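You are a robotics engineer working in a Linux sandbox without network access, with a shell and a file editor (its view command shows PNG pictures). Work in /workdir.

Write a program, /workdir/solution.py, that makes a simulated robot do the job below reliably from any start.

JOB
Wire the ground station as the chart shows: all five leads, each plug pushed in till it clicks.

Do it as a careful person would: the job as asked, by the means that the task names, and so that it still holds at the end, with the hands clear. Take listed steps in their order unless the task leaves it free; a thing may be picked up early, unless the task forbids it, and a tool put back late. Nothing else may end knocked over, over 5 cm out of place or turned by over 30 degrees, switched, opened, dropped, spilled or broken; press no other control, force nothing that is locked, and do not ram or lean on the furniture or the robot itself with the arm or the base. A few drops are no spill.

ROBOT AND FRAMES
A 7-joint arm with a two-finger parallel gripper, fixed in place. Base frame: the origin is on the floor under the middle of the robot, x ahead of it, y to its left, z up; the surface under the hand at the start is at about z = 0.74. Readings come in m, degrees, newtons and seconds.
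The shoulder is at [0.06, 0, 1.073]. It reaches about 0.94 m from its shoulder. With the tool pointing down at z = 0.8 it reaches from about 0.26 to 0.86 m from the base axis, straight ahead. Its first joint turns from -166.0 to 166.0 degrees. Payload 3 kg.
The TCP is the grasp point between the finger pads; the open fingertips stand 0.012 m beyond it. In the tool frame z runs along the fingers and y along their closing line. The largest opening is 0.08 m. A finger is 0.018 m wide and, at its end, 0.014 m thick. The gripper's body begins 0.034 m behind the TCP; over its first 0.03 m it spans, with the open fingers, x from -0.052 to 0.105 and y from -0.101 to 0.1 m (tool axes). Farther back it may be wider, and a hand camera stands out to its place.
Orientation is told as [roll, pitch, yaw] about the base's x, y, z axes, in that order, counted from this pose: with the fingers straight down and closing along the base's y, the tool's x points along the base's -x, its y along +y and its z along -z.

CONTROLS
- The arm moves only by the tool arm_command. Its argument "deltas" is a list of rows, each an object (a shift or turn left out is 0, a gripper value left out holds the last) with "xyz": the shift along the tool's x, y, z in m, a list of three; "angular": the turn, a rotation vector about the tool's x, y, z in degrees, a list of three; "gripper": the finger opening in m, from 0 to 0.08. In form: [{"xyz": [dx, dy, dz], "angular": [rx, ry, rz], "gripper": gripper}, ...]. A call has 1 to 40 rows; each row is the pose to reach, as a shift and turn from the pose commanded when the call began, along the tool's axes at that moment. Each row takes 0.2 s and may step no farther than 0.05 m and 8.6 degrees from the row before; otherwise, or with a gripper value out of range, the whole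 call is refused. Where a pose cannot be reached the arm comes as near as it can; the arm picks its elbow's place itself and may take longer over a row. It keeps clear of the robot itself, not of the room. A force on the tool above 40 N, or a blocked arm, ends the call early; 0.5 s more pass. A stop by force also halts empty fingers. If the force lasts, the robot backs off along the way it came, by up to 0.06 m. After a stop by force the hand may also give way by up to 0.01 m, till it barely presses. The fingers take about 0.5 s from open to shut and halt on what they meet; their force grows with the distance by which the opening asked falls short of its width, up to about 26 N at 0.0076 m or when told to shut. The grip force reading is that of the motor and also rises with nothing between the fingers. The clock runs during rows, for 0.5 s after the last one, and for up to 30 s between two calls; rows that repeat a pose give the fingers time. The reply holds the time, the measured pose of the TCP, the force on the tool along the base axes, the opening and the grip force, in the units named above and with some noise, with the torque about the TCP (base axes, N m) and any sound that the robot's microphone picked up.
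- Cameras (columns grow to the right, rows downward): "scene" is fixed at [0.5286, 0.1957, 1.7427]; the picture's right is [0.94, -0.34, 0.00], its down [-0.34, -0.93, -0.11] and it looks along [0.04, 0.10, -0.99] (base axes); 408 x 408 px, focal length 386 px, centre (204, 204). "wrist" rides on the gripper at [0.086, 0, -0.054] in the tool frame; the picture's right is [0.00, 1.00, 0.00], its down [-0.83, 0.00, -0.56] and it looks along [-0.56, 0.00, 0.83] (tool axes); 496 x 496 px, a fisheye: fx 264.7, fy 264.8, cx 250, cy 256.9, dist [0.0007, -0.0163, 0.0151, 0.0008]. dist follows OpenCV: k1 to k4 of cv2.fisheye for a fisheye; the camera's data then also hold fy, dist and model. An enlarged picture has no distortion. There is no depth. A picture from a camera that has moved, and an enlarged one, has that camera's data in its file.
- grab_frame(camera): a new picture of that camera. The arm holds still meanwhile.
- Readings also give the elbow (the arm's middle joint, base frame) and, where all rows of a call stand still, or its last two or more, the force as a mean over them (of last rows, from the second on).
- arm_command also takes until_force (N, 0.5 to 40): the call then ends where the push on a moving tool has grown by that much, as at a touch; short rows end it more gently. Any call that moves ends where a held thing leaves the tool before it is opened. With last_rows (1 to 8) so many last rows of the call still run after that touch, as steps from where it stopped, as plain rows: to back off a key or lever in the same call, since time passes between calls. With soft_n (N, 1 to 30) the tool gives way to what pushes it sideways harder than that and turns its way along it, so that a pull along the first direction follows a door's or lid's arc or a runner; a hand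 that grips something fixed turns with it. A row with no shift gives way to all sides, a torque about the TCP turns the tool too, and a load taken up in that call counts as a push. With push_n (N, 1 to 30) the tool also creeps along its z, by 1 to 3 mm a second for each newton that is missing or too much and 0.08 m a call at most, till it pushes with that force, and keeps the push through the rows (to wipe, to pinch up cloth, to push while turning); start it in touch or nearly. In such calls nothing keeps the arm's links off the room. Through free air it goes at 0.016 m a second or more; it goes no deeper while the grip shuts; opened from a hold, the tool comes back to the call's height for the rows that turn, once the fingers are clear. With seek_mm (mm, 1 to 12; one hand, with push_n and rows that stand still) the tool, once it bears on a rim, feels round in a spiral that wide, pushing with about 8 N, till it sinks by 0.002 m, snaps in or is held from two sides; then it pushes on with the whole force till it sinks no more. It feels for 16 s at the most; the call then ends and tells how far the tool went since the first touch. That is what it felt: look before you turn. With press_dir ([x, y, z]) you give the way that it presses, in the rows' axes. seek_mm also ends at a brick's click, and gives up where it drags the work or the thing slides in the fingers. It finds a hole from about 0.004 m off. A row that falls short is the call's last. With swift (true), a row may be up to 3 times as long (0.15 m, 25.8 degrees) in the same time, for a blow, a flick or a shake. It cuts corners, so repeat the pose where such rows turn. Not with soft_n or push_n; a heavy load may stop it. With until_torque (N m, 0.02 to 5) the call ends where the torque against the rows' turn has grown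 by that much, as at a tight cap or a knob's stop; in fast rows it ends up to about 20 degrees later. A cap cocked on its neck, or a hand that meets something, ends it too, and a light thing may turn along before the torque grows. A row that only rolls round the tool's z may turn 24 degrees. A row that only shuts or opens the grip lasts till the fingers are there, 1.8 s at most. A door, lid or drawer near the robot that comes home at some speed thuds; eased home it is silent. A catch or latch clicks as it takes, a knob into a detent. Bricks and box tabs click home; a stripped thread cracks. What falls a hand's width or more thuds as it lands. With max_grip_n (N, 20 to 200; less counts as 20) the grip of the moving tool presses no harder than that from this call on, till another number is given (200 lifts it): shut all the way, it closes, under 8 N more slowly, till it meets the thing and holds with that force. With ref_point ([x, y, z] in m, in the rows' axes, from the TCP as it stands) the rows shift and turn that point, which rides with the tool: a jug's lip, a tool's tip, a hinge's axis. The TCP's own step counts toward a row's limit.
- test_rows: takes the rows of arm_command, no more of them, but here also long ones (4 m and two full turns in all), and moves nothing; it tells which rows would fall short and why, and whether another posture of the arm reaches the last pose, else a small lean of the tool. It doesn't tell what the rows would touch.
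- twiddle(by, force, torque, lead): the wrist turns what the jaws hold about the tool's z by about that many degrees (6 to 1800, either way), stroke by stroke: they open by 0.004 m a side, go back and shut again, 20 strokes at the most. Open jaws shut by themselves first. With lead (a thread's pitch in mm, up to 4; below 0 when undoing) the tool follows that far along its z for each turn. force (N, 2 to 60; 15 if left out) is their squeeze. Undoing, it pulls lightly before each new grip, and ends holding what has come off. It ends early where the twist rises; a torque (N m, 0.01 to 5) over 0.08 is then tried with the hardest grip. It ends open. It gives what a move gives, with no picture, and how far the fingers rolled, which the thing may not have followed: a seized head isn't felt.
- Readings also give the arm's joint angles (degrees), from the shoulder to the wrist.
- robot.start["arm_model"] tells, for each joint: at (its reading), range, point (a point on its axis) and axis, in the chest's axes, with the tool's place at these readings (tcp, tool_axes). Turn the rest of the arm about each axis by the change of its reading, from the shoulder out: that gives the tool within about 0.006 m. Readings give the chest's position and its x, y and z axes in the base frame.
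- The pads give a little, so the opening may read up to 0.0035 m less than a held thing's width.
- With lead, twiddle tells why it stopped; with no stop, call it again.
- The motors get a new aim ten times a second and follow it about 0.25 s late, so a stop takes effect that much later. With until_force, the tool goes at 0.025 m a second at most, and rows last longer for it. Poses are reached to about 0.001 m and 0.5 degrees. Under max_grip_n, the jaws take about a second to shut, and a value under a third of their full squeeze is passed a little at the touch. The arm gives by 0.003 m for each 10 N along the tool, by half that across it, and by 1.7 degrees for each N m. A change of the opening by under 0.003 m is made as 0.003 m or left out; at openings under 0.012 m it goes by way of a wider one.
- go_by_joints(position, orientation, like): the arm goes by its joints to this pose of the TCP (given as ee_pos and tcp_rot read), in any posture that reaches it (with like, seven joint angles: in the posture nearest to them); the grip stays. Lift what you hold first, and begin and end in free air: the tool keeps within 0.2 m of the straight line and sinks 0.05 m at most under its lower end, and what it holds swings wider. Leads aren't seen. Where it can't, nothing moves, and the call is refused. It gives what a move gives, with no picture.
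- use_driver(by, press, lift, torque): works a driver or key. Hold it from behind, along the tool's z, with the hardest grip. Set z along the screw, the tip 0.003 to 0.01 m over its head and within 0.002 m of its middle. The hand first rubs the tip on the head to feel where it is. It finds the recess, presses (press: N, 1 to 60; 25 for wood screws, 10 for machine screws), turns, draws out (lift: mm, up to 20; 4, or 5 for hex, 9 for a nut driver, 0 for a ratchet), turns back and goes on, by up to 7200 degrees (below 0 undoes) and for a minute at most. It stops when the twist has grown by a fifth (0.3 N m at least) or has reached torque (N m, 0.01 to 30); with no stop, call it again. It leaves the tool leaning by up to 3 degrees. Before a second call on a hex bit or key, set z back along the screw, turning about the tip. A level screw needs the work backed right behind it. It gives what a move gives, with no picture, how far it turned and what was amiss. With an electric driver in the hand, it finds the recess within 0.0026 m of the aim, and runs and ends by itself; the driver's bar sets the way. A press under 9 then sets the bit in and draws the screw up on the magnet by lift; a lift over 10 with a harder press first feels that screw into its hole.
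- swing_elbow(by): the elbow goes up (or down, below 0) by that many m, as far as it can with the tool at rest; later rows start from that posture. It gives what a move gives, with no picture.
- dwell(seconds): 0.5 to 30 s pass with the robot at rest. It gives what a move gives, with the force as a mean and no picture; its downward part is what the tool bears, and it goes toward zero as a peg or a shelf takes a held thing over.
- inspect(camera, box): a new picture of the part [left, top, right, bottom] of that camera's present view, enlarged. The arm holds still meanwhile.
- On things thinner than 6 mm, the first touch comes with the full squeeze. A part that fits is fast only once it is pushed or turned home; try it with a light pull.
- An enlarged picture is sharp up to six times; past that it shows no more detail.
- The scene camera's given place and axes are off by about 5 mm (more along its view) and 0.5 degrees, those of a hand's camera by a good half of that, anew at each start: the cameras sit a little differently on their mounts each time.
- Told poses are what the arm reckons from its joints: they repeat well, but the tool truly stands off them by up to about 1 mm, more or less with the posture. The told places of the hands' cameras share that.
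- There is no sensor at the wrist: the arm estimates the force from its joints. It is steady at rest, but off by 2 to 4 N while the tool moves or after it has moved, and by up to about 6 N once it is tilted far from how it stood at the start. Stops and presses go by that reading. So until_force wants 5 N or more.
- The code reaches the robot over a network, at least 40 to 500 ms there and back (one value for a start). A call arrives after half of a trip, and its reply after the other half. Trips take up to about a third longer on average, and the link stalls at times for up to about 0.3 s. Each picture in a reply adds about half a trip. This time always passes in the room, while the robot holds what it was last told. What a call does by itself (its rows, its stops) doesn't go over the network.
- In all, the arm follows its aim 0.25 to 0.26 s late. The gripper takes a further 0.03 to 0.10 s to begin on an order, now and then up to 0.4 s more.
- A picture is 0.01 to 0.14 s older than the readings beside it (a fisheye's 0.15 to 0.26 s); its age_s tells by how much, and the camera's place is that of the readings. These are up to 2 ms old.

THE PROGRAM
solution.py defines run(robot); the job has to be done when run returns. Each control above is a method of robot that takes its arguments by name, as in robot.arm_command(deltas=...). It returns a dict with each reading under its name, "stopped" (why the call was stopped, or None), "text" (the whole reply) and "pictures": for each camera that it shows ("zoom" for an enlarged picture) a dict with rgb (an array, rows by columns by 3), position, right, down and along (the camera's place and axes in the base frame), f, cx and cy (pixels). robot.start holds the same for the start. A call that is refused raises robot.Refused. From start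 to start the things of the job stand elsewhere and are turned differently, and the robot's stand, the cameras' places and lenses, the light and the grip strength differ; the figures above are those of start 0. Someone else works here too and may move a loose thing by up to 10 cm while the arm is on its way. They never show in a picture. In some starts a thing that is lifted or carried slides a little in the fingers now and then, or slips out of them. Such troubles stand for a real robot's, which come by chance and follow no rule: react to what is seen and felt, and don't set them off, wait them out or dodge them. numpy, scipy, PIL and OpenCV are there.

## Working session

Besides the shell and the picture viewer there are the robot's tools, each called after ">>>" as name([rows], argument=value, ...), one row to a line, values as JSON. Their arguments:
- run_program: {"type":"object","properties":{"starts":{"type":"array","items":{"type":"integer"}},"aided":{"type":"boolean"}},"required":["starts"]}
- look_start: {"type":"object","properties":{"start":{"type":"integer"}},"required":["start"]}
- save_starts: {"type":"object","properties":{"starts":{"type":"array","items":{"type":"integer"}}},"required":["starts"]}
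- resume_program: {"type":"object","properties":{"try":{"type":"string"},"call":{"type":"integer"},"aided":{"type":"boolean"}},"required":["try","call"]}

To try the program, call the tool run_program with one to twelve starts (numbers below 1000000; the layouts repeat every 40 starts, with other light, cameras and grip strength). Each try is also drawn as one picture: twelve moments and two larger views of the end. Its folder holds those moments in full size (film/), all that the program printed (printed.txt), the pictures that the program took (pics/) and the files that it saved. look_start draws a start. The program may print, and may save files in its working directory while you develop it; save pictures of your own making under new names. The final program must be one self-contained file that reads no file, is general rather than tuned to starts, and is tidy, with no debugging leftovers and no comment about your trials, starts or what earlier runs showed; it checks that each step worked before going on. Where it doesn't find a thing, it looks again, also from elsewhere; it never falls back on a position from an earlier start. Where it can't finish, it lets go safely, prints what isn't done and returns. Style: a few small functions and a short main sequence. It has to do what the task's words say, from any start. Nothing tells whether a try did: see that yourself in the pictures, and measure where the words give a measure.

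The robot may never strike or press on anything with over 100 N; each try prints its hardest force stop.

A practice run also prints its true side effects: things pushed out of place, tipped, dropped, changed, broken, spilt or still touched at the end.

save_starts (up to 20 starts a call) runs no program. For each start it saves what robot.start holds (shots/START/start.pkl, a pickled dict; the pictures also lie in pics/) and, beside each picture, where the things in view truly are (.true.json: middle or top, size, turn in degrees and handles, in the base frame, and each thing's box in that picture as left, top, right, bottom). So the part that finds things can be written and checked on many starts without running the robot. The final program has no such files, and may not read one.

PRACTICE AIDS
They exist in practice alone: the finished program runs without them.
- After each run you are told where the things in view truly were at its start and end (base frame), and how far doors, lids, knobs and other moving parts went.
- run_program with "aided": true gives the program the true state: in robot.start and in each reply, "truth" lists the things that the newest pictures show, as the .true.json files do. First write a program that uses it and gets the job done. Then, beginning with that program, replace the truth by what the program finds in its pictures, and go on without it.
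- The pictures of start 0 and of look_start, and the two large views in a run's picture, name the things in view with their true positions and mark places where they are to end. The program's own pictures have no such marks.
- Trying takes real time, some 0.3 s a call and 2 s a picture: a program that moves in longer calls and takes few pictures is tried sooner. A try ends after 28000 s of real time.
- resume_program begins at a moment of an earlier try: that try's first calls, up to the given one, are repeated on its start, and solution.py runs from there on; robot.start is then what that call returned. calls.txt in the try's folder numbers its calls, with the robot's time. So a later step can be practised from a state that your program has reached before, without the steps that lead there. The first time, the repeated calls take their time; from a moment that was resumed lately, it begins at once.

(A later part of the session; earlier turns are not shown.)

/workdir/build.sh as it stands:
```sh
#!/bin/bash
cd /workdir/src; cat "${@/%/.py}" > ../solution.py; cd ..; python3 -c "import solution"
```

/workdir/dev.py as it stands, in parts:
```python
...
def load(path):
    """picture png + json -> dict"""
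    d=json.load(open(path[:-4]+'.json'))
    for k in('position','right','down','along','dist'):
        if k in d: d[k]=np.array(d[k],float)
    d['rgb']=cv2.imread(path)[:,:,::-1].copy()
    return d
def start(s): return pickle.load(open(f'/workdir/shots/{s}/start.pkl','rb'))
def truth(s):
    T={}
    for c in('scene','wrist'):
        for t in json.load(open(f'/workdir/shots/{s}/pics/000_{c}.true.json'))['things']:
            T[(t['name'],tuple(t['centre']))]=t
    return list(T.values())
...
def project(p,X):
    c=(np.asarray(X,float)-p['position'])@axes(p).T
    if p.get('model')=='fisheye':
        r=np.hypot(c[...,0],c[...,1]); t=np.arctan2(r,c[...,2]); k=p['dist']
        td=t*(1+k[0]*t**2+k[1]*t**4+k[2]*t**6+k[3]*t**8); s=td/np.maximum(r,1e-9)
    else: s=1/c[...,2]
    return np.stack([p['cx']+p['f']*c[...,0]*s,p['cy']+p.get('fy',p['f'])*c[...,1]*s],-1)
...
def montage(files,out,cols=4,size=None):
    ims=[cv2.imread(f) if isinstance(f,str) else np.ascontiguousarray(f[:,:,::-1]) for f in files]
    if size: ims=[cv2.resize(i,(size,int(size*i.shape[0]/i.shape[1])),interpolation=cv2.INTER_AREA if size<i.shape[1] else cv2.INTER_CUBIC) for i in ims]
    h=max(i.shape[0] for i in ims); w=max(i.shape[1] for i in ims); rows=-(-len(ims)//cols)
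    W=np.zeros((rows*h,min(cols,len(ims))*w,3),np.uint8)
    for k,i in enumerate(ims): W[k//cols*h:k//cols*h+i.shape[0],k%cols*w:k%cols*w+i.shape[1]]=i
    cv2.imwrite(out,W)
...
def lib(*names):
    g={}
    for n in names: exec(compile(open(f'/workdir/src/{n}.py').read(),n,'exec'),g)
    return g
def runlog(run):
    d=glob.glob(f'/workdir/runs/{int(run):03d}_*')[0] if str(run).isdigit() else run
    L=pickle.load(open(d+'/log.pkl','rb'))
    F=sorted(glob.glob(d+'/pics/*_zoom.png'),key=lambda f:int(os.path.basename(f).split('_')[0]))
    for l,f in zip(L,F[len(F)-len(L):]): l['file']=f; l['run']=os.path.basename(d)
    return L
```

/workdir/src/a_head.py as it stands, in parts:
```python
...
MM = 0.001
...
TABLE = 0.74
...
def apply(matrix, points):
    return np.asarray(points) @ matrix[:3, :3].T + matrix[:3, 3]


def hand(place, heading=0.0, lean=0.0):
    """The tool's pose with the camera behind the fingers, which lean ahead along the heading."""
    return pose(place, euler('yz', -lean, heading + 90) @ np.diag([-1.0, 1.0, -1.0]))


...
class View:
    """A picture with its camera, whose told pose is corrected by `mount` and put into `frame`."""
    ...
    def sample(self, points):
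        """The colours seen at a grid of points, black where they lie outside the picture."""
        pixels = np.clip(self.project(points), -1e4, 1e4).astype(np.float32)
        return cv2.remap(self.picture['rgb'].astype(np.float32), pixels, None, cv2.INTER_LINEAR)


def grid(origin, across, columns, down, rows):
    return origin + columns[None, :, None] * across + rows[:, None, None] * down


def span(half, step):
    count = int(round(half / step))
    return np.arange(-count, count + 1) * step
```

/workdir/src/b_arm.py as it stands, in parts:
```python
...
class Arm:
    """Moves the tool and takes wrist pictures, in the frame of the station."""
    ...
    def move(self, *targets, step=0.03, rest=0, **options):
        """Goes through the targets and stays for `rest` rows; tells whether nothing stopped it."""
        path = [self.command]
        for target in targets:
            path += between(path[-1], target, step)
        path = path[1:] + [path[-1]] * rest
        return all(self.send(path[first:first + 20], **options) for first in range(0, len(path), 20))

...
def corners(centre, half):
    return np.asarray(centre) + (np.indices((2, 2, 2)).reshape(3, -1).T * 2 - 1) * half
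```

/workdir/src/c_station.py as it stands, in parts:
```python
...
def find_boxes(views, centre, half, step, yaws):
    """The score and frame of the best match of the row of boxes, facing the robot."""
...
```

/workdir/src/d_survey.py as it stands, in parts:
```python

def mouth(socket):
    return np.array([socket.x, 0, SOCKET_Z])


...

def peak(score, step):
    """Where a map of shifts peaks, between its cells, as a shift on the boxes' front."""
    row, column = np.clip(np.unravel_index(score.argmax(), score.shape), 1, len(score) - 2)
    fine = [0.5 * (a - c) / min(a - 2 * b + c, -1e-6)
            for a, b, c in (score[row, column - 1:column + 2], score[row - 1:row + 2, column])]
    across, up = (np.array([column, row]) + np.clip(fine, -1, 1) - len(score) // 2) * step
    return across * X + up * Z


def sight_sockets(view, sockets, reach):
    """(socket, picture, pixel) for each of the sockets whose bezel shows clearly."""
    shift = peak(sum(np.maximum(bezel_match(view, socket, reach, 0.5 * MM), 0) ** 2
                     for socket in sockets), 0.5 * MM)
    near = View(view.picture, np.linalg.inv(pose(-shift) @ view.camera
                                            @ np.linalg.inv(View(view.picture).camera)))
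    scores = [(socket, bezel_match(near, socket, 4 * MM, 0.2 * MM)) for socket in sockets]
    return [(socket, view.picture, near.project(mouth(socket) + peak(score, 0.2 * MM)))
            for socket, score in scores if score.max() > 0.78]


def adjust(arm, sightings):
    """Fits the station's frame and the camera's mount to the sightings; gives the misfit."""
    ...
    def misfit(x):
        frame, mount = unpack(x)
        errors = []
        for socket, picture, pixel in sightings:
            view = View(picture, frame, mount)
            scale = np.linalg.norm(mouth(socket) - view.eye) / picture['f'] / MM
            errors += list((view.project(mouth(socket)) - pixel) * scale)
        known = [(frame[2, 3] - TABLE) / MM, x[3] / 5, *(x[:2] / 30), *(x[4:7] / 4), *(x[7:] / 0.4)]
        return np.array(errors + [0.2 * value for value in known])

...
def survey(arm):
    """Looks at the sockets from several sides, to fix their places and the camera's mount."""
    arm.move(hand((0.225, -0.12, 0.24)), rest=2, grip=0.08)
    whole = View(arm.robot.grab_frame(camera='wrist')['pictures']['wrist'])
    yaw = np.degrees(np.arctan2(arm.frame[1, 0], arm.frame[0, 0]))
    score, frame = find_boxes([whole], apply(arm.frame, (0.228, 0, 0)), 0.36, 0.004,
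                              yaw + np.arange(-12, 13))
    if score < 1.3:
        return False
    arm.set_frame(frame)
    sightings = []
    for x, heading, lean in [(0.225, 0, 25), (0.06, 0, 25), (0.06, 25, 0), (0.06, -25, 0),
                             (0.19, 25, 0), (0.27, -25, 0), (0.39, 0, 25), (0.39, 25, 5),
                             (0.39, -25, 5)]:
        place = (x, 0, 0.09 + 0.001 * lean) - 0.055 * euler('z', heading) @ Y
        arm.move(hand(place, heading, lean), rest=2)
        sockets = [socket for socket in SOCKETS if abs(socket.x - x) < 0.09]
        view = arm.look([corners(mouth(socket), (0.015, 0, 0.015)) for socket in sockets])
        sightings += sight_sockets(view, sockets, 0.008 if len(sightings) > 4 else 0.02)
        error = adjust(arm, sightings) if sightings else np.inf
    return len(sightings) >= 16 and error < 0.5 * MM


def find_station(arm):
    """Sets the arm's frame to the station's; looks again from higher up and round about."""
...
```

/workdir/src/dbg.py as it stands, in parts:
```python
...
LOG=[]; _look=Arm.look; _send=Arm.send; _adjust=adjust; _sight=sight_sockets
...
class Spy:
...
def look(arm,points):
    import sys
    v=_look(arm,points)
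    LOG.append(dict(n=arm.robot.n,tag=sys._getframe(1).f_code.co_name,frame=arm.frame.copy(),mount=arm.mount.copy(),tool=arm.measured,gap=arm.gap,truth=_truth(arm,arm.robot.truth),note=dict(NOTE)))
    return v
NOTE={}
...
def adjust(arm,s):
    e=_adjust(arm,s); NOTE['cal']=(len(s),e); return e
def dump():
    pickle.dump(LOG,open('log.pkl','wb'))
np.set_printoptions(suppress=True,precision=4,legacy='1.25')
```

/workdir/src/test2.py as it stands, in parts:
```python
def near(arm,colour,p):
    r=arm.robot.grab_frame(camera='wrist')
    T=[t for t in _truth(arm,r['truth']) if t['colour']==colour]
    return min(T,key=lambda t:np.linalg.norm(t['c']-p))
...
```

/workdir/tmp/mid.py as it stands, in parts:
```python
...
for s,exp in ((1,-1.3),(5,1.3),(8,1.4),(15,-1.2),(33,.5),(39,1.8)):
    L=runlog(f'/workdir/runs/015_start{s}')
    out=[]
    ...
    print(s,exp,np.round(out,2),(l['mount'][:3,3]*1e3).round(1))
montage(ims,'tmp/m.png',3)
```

```bash
cd /workdir; cat > tmp/mid2.py <<'E'
from dev import *
g=lib('a_head','b_arm'); globals().update({k:v for k,v in g.items() if k not in('project',)})
ims=[]
for s in (1,5,8,15,33,39):
    L=runlog(f'/workdir/runs/015_start{s}')
    l=[l for l in L if l['tag']=='main' and l['note']['stage']=='hand'][2]
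    v=View(load(l['file']),l['frame'],l['mount'])
    st=0.0001
    P=grid(np.array([0.009,0,0]),Y,span(0.03,st),-Z,span(0.018,st))
    im=v.sample(apply(l['tool'],P)).astype(np.uint8)
    for z in (12,0): cv2.line(im,(0,180-z*10),(600,180-z*10),(0,255,0),1)
    for y in (0,l['gap']/2,l['gap']/2+.014):
        for sg in(-1,1): cv2.line(im,(300+int(sg*y/st),0),(300+int(sg*y/st),360),(0,255,0),1)
    ims.append(im)
montage(ims,'tmp/m.png',3)
montage([f'shots/{s}/pics/000_wrist.png' for s in range(40)],'tmp/m2.png',10,190)
E
./py tmp/mid2.py
```

```text
(no output)
```

View /workdir/tmp/m.png

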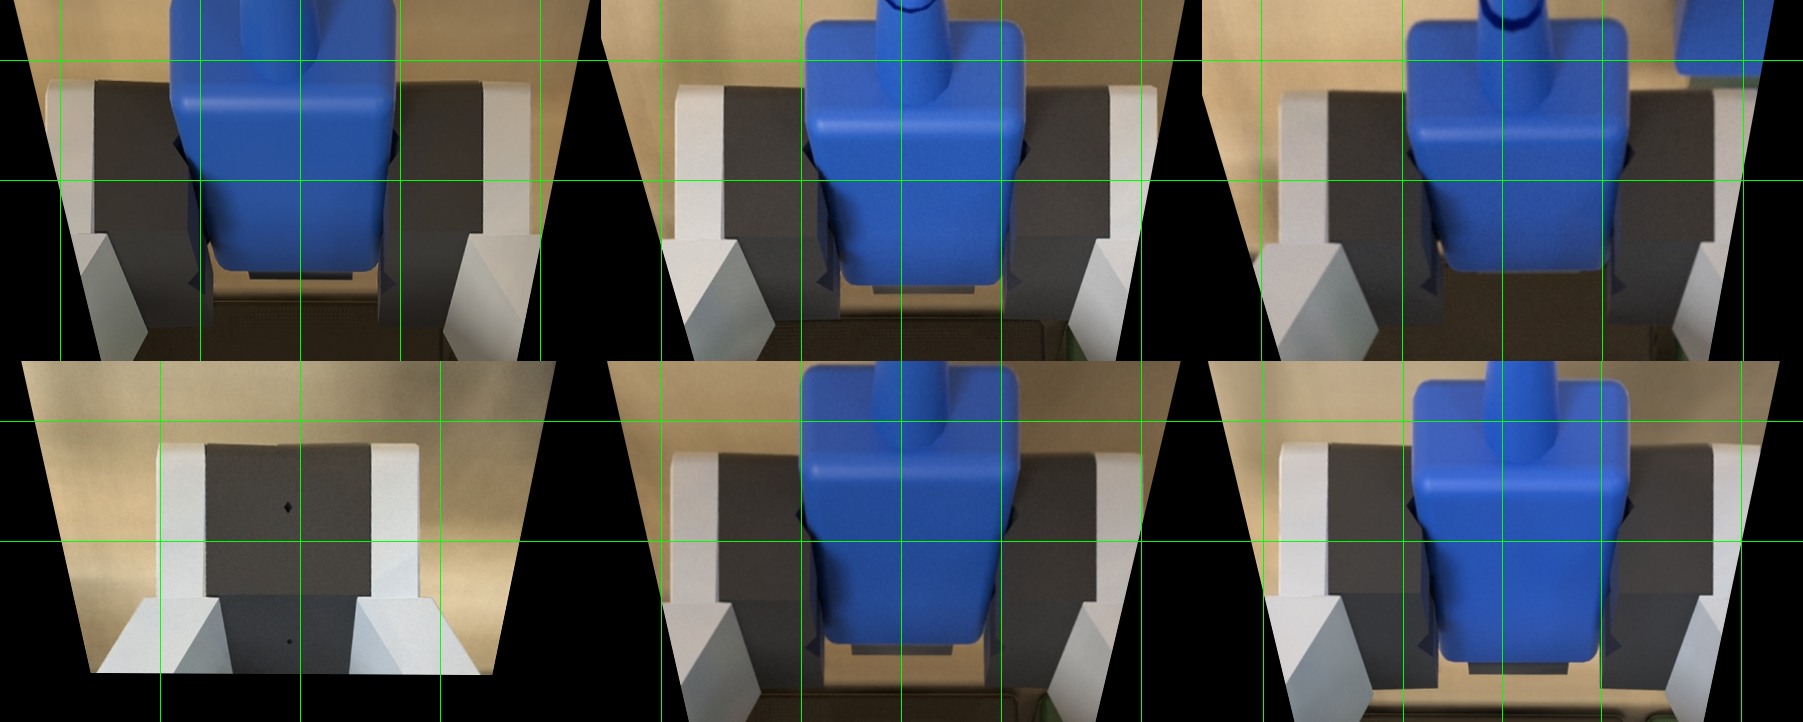

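View /workdir/tmp/m2.png

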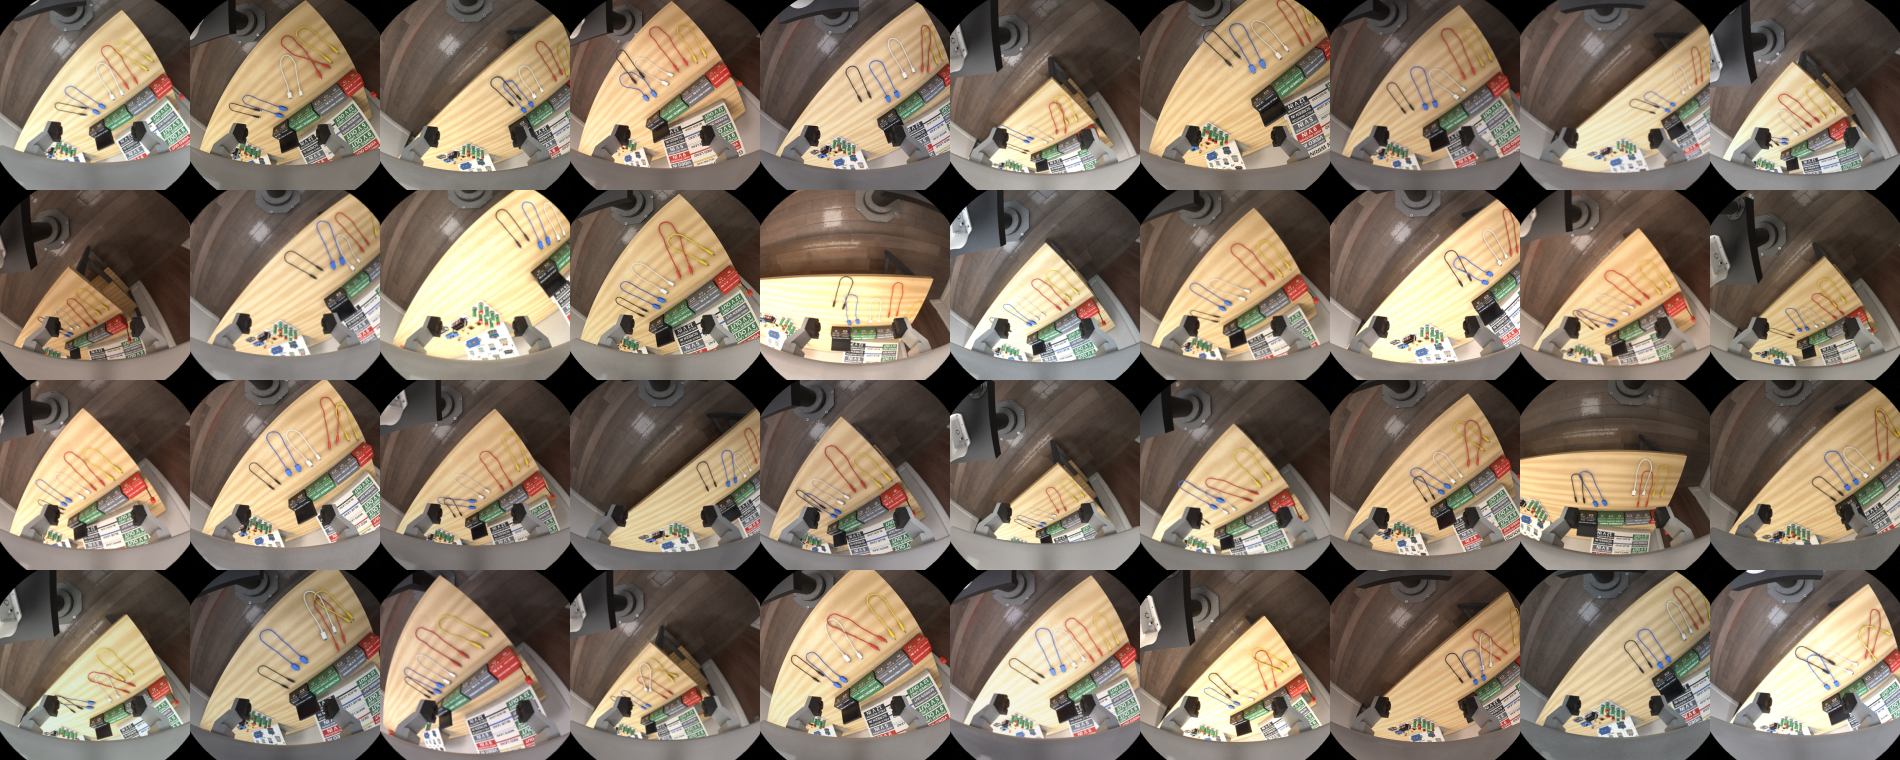

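```bash
cd /workdir; cat > tmp/base.py <<'E'
from dev import *
g=lib('a_head','b_arm','c_station'); globals().update({k:v for k,v in g.items() if k not in('project',)})
for s in range(40):
    T=truth(s)
    if s==0: print([t['name'] for t in T])
    st=start(s)
    views=[View(p) for p in st['pictures'].values()]
    sc,fr=find_boxes(views,(0.2,0),0.95,0.008,range(-180,180,4))
    F=np.linalg.inv(fr)
    P=[(t['name'][:3],apply(F,t['centre'])) for t in T if 'plug' in t['name']]
    print(s,'%.2f'%sc,'base',(F[:2,3]*1e3).round(),'yaw %d'%np.degrees(np.arctan2(fr[1,0],fr[0,0])),'min dist %.2f'%min(np.hypot(*(p[:2]-F[:2,3])) for n,p in P),'x %d..%d y %d..%d'%(min(p[0] for n,p in P)*1e3,max(p[0] for n,p in P)*1e3,min(p[1] for n,p in P)*1e3,max(p[1] for n,p in P)*1e3))
E
./py tmp/base.py
```

```text
['yellow lead', 'yellow lead plug', 'yellow lead plug', 'red lead', 'red lead plug', 'red lead plug', 'white lead', 'white lead plug', 'white lead plug', 'blue lead', 'blue lead plug', 'blue lead plug', 'black lead', 'black lead plug', 'black lead plug']
0 2.06 base [  52. -704.] yaw -43 min dist 0.62 x -9..416 y -119..-52
1 2.10 base [ 249. -713.] yaw -43 min dist 0.59 x -8..464 y -144..-45
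2 1.66 base [  62. -761.] yaw -43 min dist 0.68 x 6..386 y -132..-45
3 1.75 base [ 255. -719.] yaw -43 min dist 0.52 x 12..356 y -206..-71
4 1.77 base [ 204. -712.] yaw -43 min dist 0.60 x 0..447 y -168..-51
5 1.12 base [ 136. -745.] yaw -43 min dist 0.64 x 40..525 y -136..-38
6 1.71 base [ 261. -725.] yaw -43 min dist 0.54 x -6..432 y -205..-63
7 2.19 base [ 208. -809.] yaw -43 min dist 0.70 x -10..453 y -157..-37
8 1.61 base [ 208. -809.] yaw -43 min dist 0.72 x 1..484 y -124..-44
9 1.77 base [ 154. -661.] yaw -43 min dist 0.58 x -15..449 y -101..-61
10 1.66 base [  97. -716.] yaw -43 min dist 0.62 x -14..359 y -138..-40
11 1.58 base [ 153. -717.] yaw -43 min dist 0.60 x 1..438 y -167..-55
12 1.36 base [ 262. -668.] yaw -43 min dist 0.53 x -5..457 y -155..-50
13 2.09 base [ 102. -711.] yaw -43 min dist 0.60 x 12..456 y -110..-60
14 1.40 base [ 144. -803.] yaw -92 min dist 0.70 x 8..443 y -164..-25
15 1.89 base [ 102. -711.] yaw -43 min dist 0.63 x 3..597 y -169..-55
16 1.55 base [ 113. -779.] yaw -43 min dist 0.67 x 2..484 y -127..-76
17 1.54 base [ 210. -718.] yaw -43 min dist 0.61 x -12..462 y -147..-47
18 1.41 base [ 152. -774.] yaw -43 min dist 0.67 x -4..466 y -132..-79
19 1.74 base [ 255. -708.] yaw -43 min dist 0.62 x 17..470 y -106..-29
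20 1.47 base [ 204. -712.] yaw -43 min dist 0.62 x 27..461 y -103..-50
21 2.08 base [  63. -704.] yaw -43 min dist 0.62 x 3..483 y -121..-35
22 1.87 base [ 153. -717.] yaw -43 min dist 0.63 x -10..500 y -91..-42
23 1.60 base [ 157. -813.] yaw -43 min dist 0.71 x -17..455 y -161..-57
24 2.05 base [  50. -772.] yaw -43 min dist 0.66 x -14..365 y -148..-51
25 1.40 base [ 151. -819.] yaw -43 min dist 0.72 x -22..476 y -98..-47
26 1.70 base [ 164. -763.] yaw -43 min dist 0.61 x 6..487 y -155..-66
27 2.00 base [  51. -761.] yaw -43 min dist 0.64 x 8..444 y -121..-53
28 1.64 base [ 145. -827.] yaw -92 min dist 0.68 x 36..471 y -149..-64
29 1.36 base [ 141. -762.] yaw -43 min dist 0.67 x 1..442 y -108..-49
30 1.84 base [ 204. -712.] yaw -43 min dist 0.58 x 74..475 y -142..-57
31 2.03 base [ 204. -724.] yaw -43 min dist 0.59 x 34..453 y -139..-60
32 1.89 base [  58. -665.] yaw -43 min dist 0.58 x 4..438 y -82..-52
33 1.90 base [  56. -766.] yaw -43 min dist 0.60 x 0..424 y -180..-58
34 1.90 base [ 210. -718.] yaw -43 min dist 0.60 x 25..444 y -151..-59
35 1.70 base [ 203. -769.] yaw -43 min dist 0.64 x 21..434 y -156..-45
36 1.82 base [ 255. -719.] yaw -43 min dist 0.56 x 7..385 y -158..-47
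37 1.55 base [ 158. -768.] yaw -43 min dist 0.65 x -5..377 y -137..-58
38 1.57 base [ 211. -662.] yaw -43 min dist 0.58 x -8..488 y -83..-39
39 1.67 base [ 108. -716.] yaw -43 min dist 0.56 x -10..381 y -180..-39
```

```bash
cd /workdir; python3 - <<'E'
s=open('src/d_survey.py').read()
s=s.replace('''def peak(score, step):
    """Where a map of shifts peaks, between its cells, as a shift on the boxes' front."""''','''def peak(score, step):
    """Where a map of shifts along x and z peaks, between its cells."""''')
s=s.replace('''    """(socket, picture, pixel) for each of the sockets whose bezel shows clearly."""''','''    """A sighting of each of the sockets whose bezel shows clearly."""''')
s=s.replace('''    return [(socket, view.picture, near.project(mouth(socket) + peak(score, 0.2 * MM)))
            for socket, score in scores if score.max() > 0.78]
''','''    return [Sighting(mouth(socket), None, view.picture,
                     near.project(mouth(socket) + peak(score, 0.2 * MM)))
            for socket, score in scores if score.max() > 0.78]


def sight_fingers(arm, gap):
    """Sightings of the corners at the fingertips where the dark pads meet the white fingers."""
    arm.move(arm.command, rest=3, grip=gap)
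    tool, step, sightings = arm.frame @ arm.measured, 0.2 * MM, []
    picture = arm.look(apply(arm.measured, corners(PAD_CORNER * (1, 0, 1), (0, gap / 2 + 0.024, 0.012)))).picture
    view = View(picture, tool, arm.mount)
    across, down = np.meshgrid(span(6 * MM, step), span(6 * MM, step))
    pattern = np.where((down > 0) | (across > 4.8 * MM), 0.5, across > 0).astype(np.float32)
    for side in (-1, 1):
        corner = (PAD_CORNER + gap_y(arm.gap)) * (1, side, 1)
        seen = view.sample(grid(corner, side * Y, span(14 * MM, step), Z, span(14 * MM, step)))
        score = cv2.matchTemplate(seen.mean(2), pattern, cv2.TM_CCOEFF_NORMED)
        outward, _, deeper = peak(score, step)
        if score.max() > 0.7:
            sightings.append(Sighting(corner, tool, picture,
                                      view.project(corner + (0, side * outward, deeper))))
    return sightings
''').replace('gap_y(arm.gap)','arm.gap / 2 * Y')
s=s.replace('''def mouth(socket):''','''# A known point, on the station or (with the tool's pose) on the hand, and where a picture shows it.
Sighting = namedtuple('Sighting', 'point tool picture pixel')
PAD_CORNER = np.array([9, 8.3, 9.7]) * MM


def mouth(socket):''')
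s=s.replace('''        for socket, picture, pixel in sightings:
            view = View(picture, frame, mount)
            scale = np.linalg.norm(mouth(socket) - view.eye) / picture['f'] / MM
            errors += list((view.project(mouth(socket)) - pixel) * scale)''','''        for point, tool, picture, pixel in sightings:
            view = View(picture, frame if tool is None else tool, mount)
            scale = np.linalg.norm(point - view.eye) / picture['f'] / MM
            errors += list((view.project(point) - pixel) * scale * (1 if tool is None else 3))''')
s=s.replace('''    sightings = []
    for x, heading, lean in [(0.225, 0, 25)''','''    arm.move(hand((0.225, -0.15, 0.09), 0, -15))
    fingers = sight_fingers(arm, 0.06) + sight_fingers(arm, 0.02)
    arm.move(arm.command, grip=0.08)
    sightings = []
    for x, heading, lean in [(0.225, 0, 25)''')
s=s.replace('''        error = adjust(arm, sightings) if sightings else np.inf
    return len(sightings) >= 16 and error < 0.5 * MM''','''        error = adjust(arm, sightings + fingers) if sightings else np.inf
    return len(sightings) >= 16 and len(fingers) >= 3 and error < 0.5 * MM''')
open('src/d_survey.py','w').write(s)
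s=open('src/dbg.py').read()
s=s.replace("e=_adjust(arm,s); NOTE['cal']=(len(s),e); return e","e=_adjust(arm,s); NOTE['cal']=(len(s),e); SIGHT[:]=[(p,t,{k:v for k,v in pic.items() if k!='rgb'},px) for p,t,pic,px in s]; return e\nSIGHT=[]")
s=s.replace("pickle.dump(LOG,open('log.pkl','wb'))","pickle.dump(LOG,open('log.pkl','wb')); pickle.dump(SIGHT,open('sight.pkl','wb'))")
open('src/dbg.py','w').write(s)
E
cat > src/collect.py <<'E'
def run(robot):
    robot=Spy(robot); arm=Arm(robot); t0=time.time()
    try: main(arm)
    finally: dump(); print('real',round(time.time()-t0))
def scan(arm):
    T={}
    xs=[0.0,0.12,0.24,0.36,0.48]
    for x in (xs if arm.command[0,3]<0.22 else xs[::-1]):
        arm.move(hand((x,-0.07,0.18),0,-15),rest=1,step=0.045,grip=0.06)
        arm.look([(x-0.15,-0.12,0),(x+0.15,-0.12,0),(x,-0.26,0),(x,0.02,0)])
        for t in LOG[-1]['truth']: T[(t['colour'],*(t['c']*500).round())]=t
    return list(T.values())
def main(arm):
    ok=find_station(arm)
    print('station',ok,NOTE['cal'][0],'%.2f'%(NOTE['cal'][1]*1e3),'z %.1f'%((arm.frame[2,3]-TABLE)*1e3),'mount',(arm.mount[:3,3]*1e3).round(1),Rotation.from_matrix(arm.mount[:3,:3]).as_rotvec(degrees=True).round(2))
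    T=scan(arm)
    for c in ('yellow','white','black'):
        t=[t for t in T if t['colour']==c][0]; x,y,_=t['c']; NOTE['target']=t
        for dx in (-0.05,0.05):
            arm.move(hand((x+dx,min(-0.06,y+0.05),0.11),0,-15),rest=1,step=0.045)
            NOTE['stage']='local'; arm.look(corners((x,y,0),(0.055,0.055,0)))
E
./build.sh a_head b_arm c_station d_survey dbg collect
```

```text
(no output)
```

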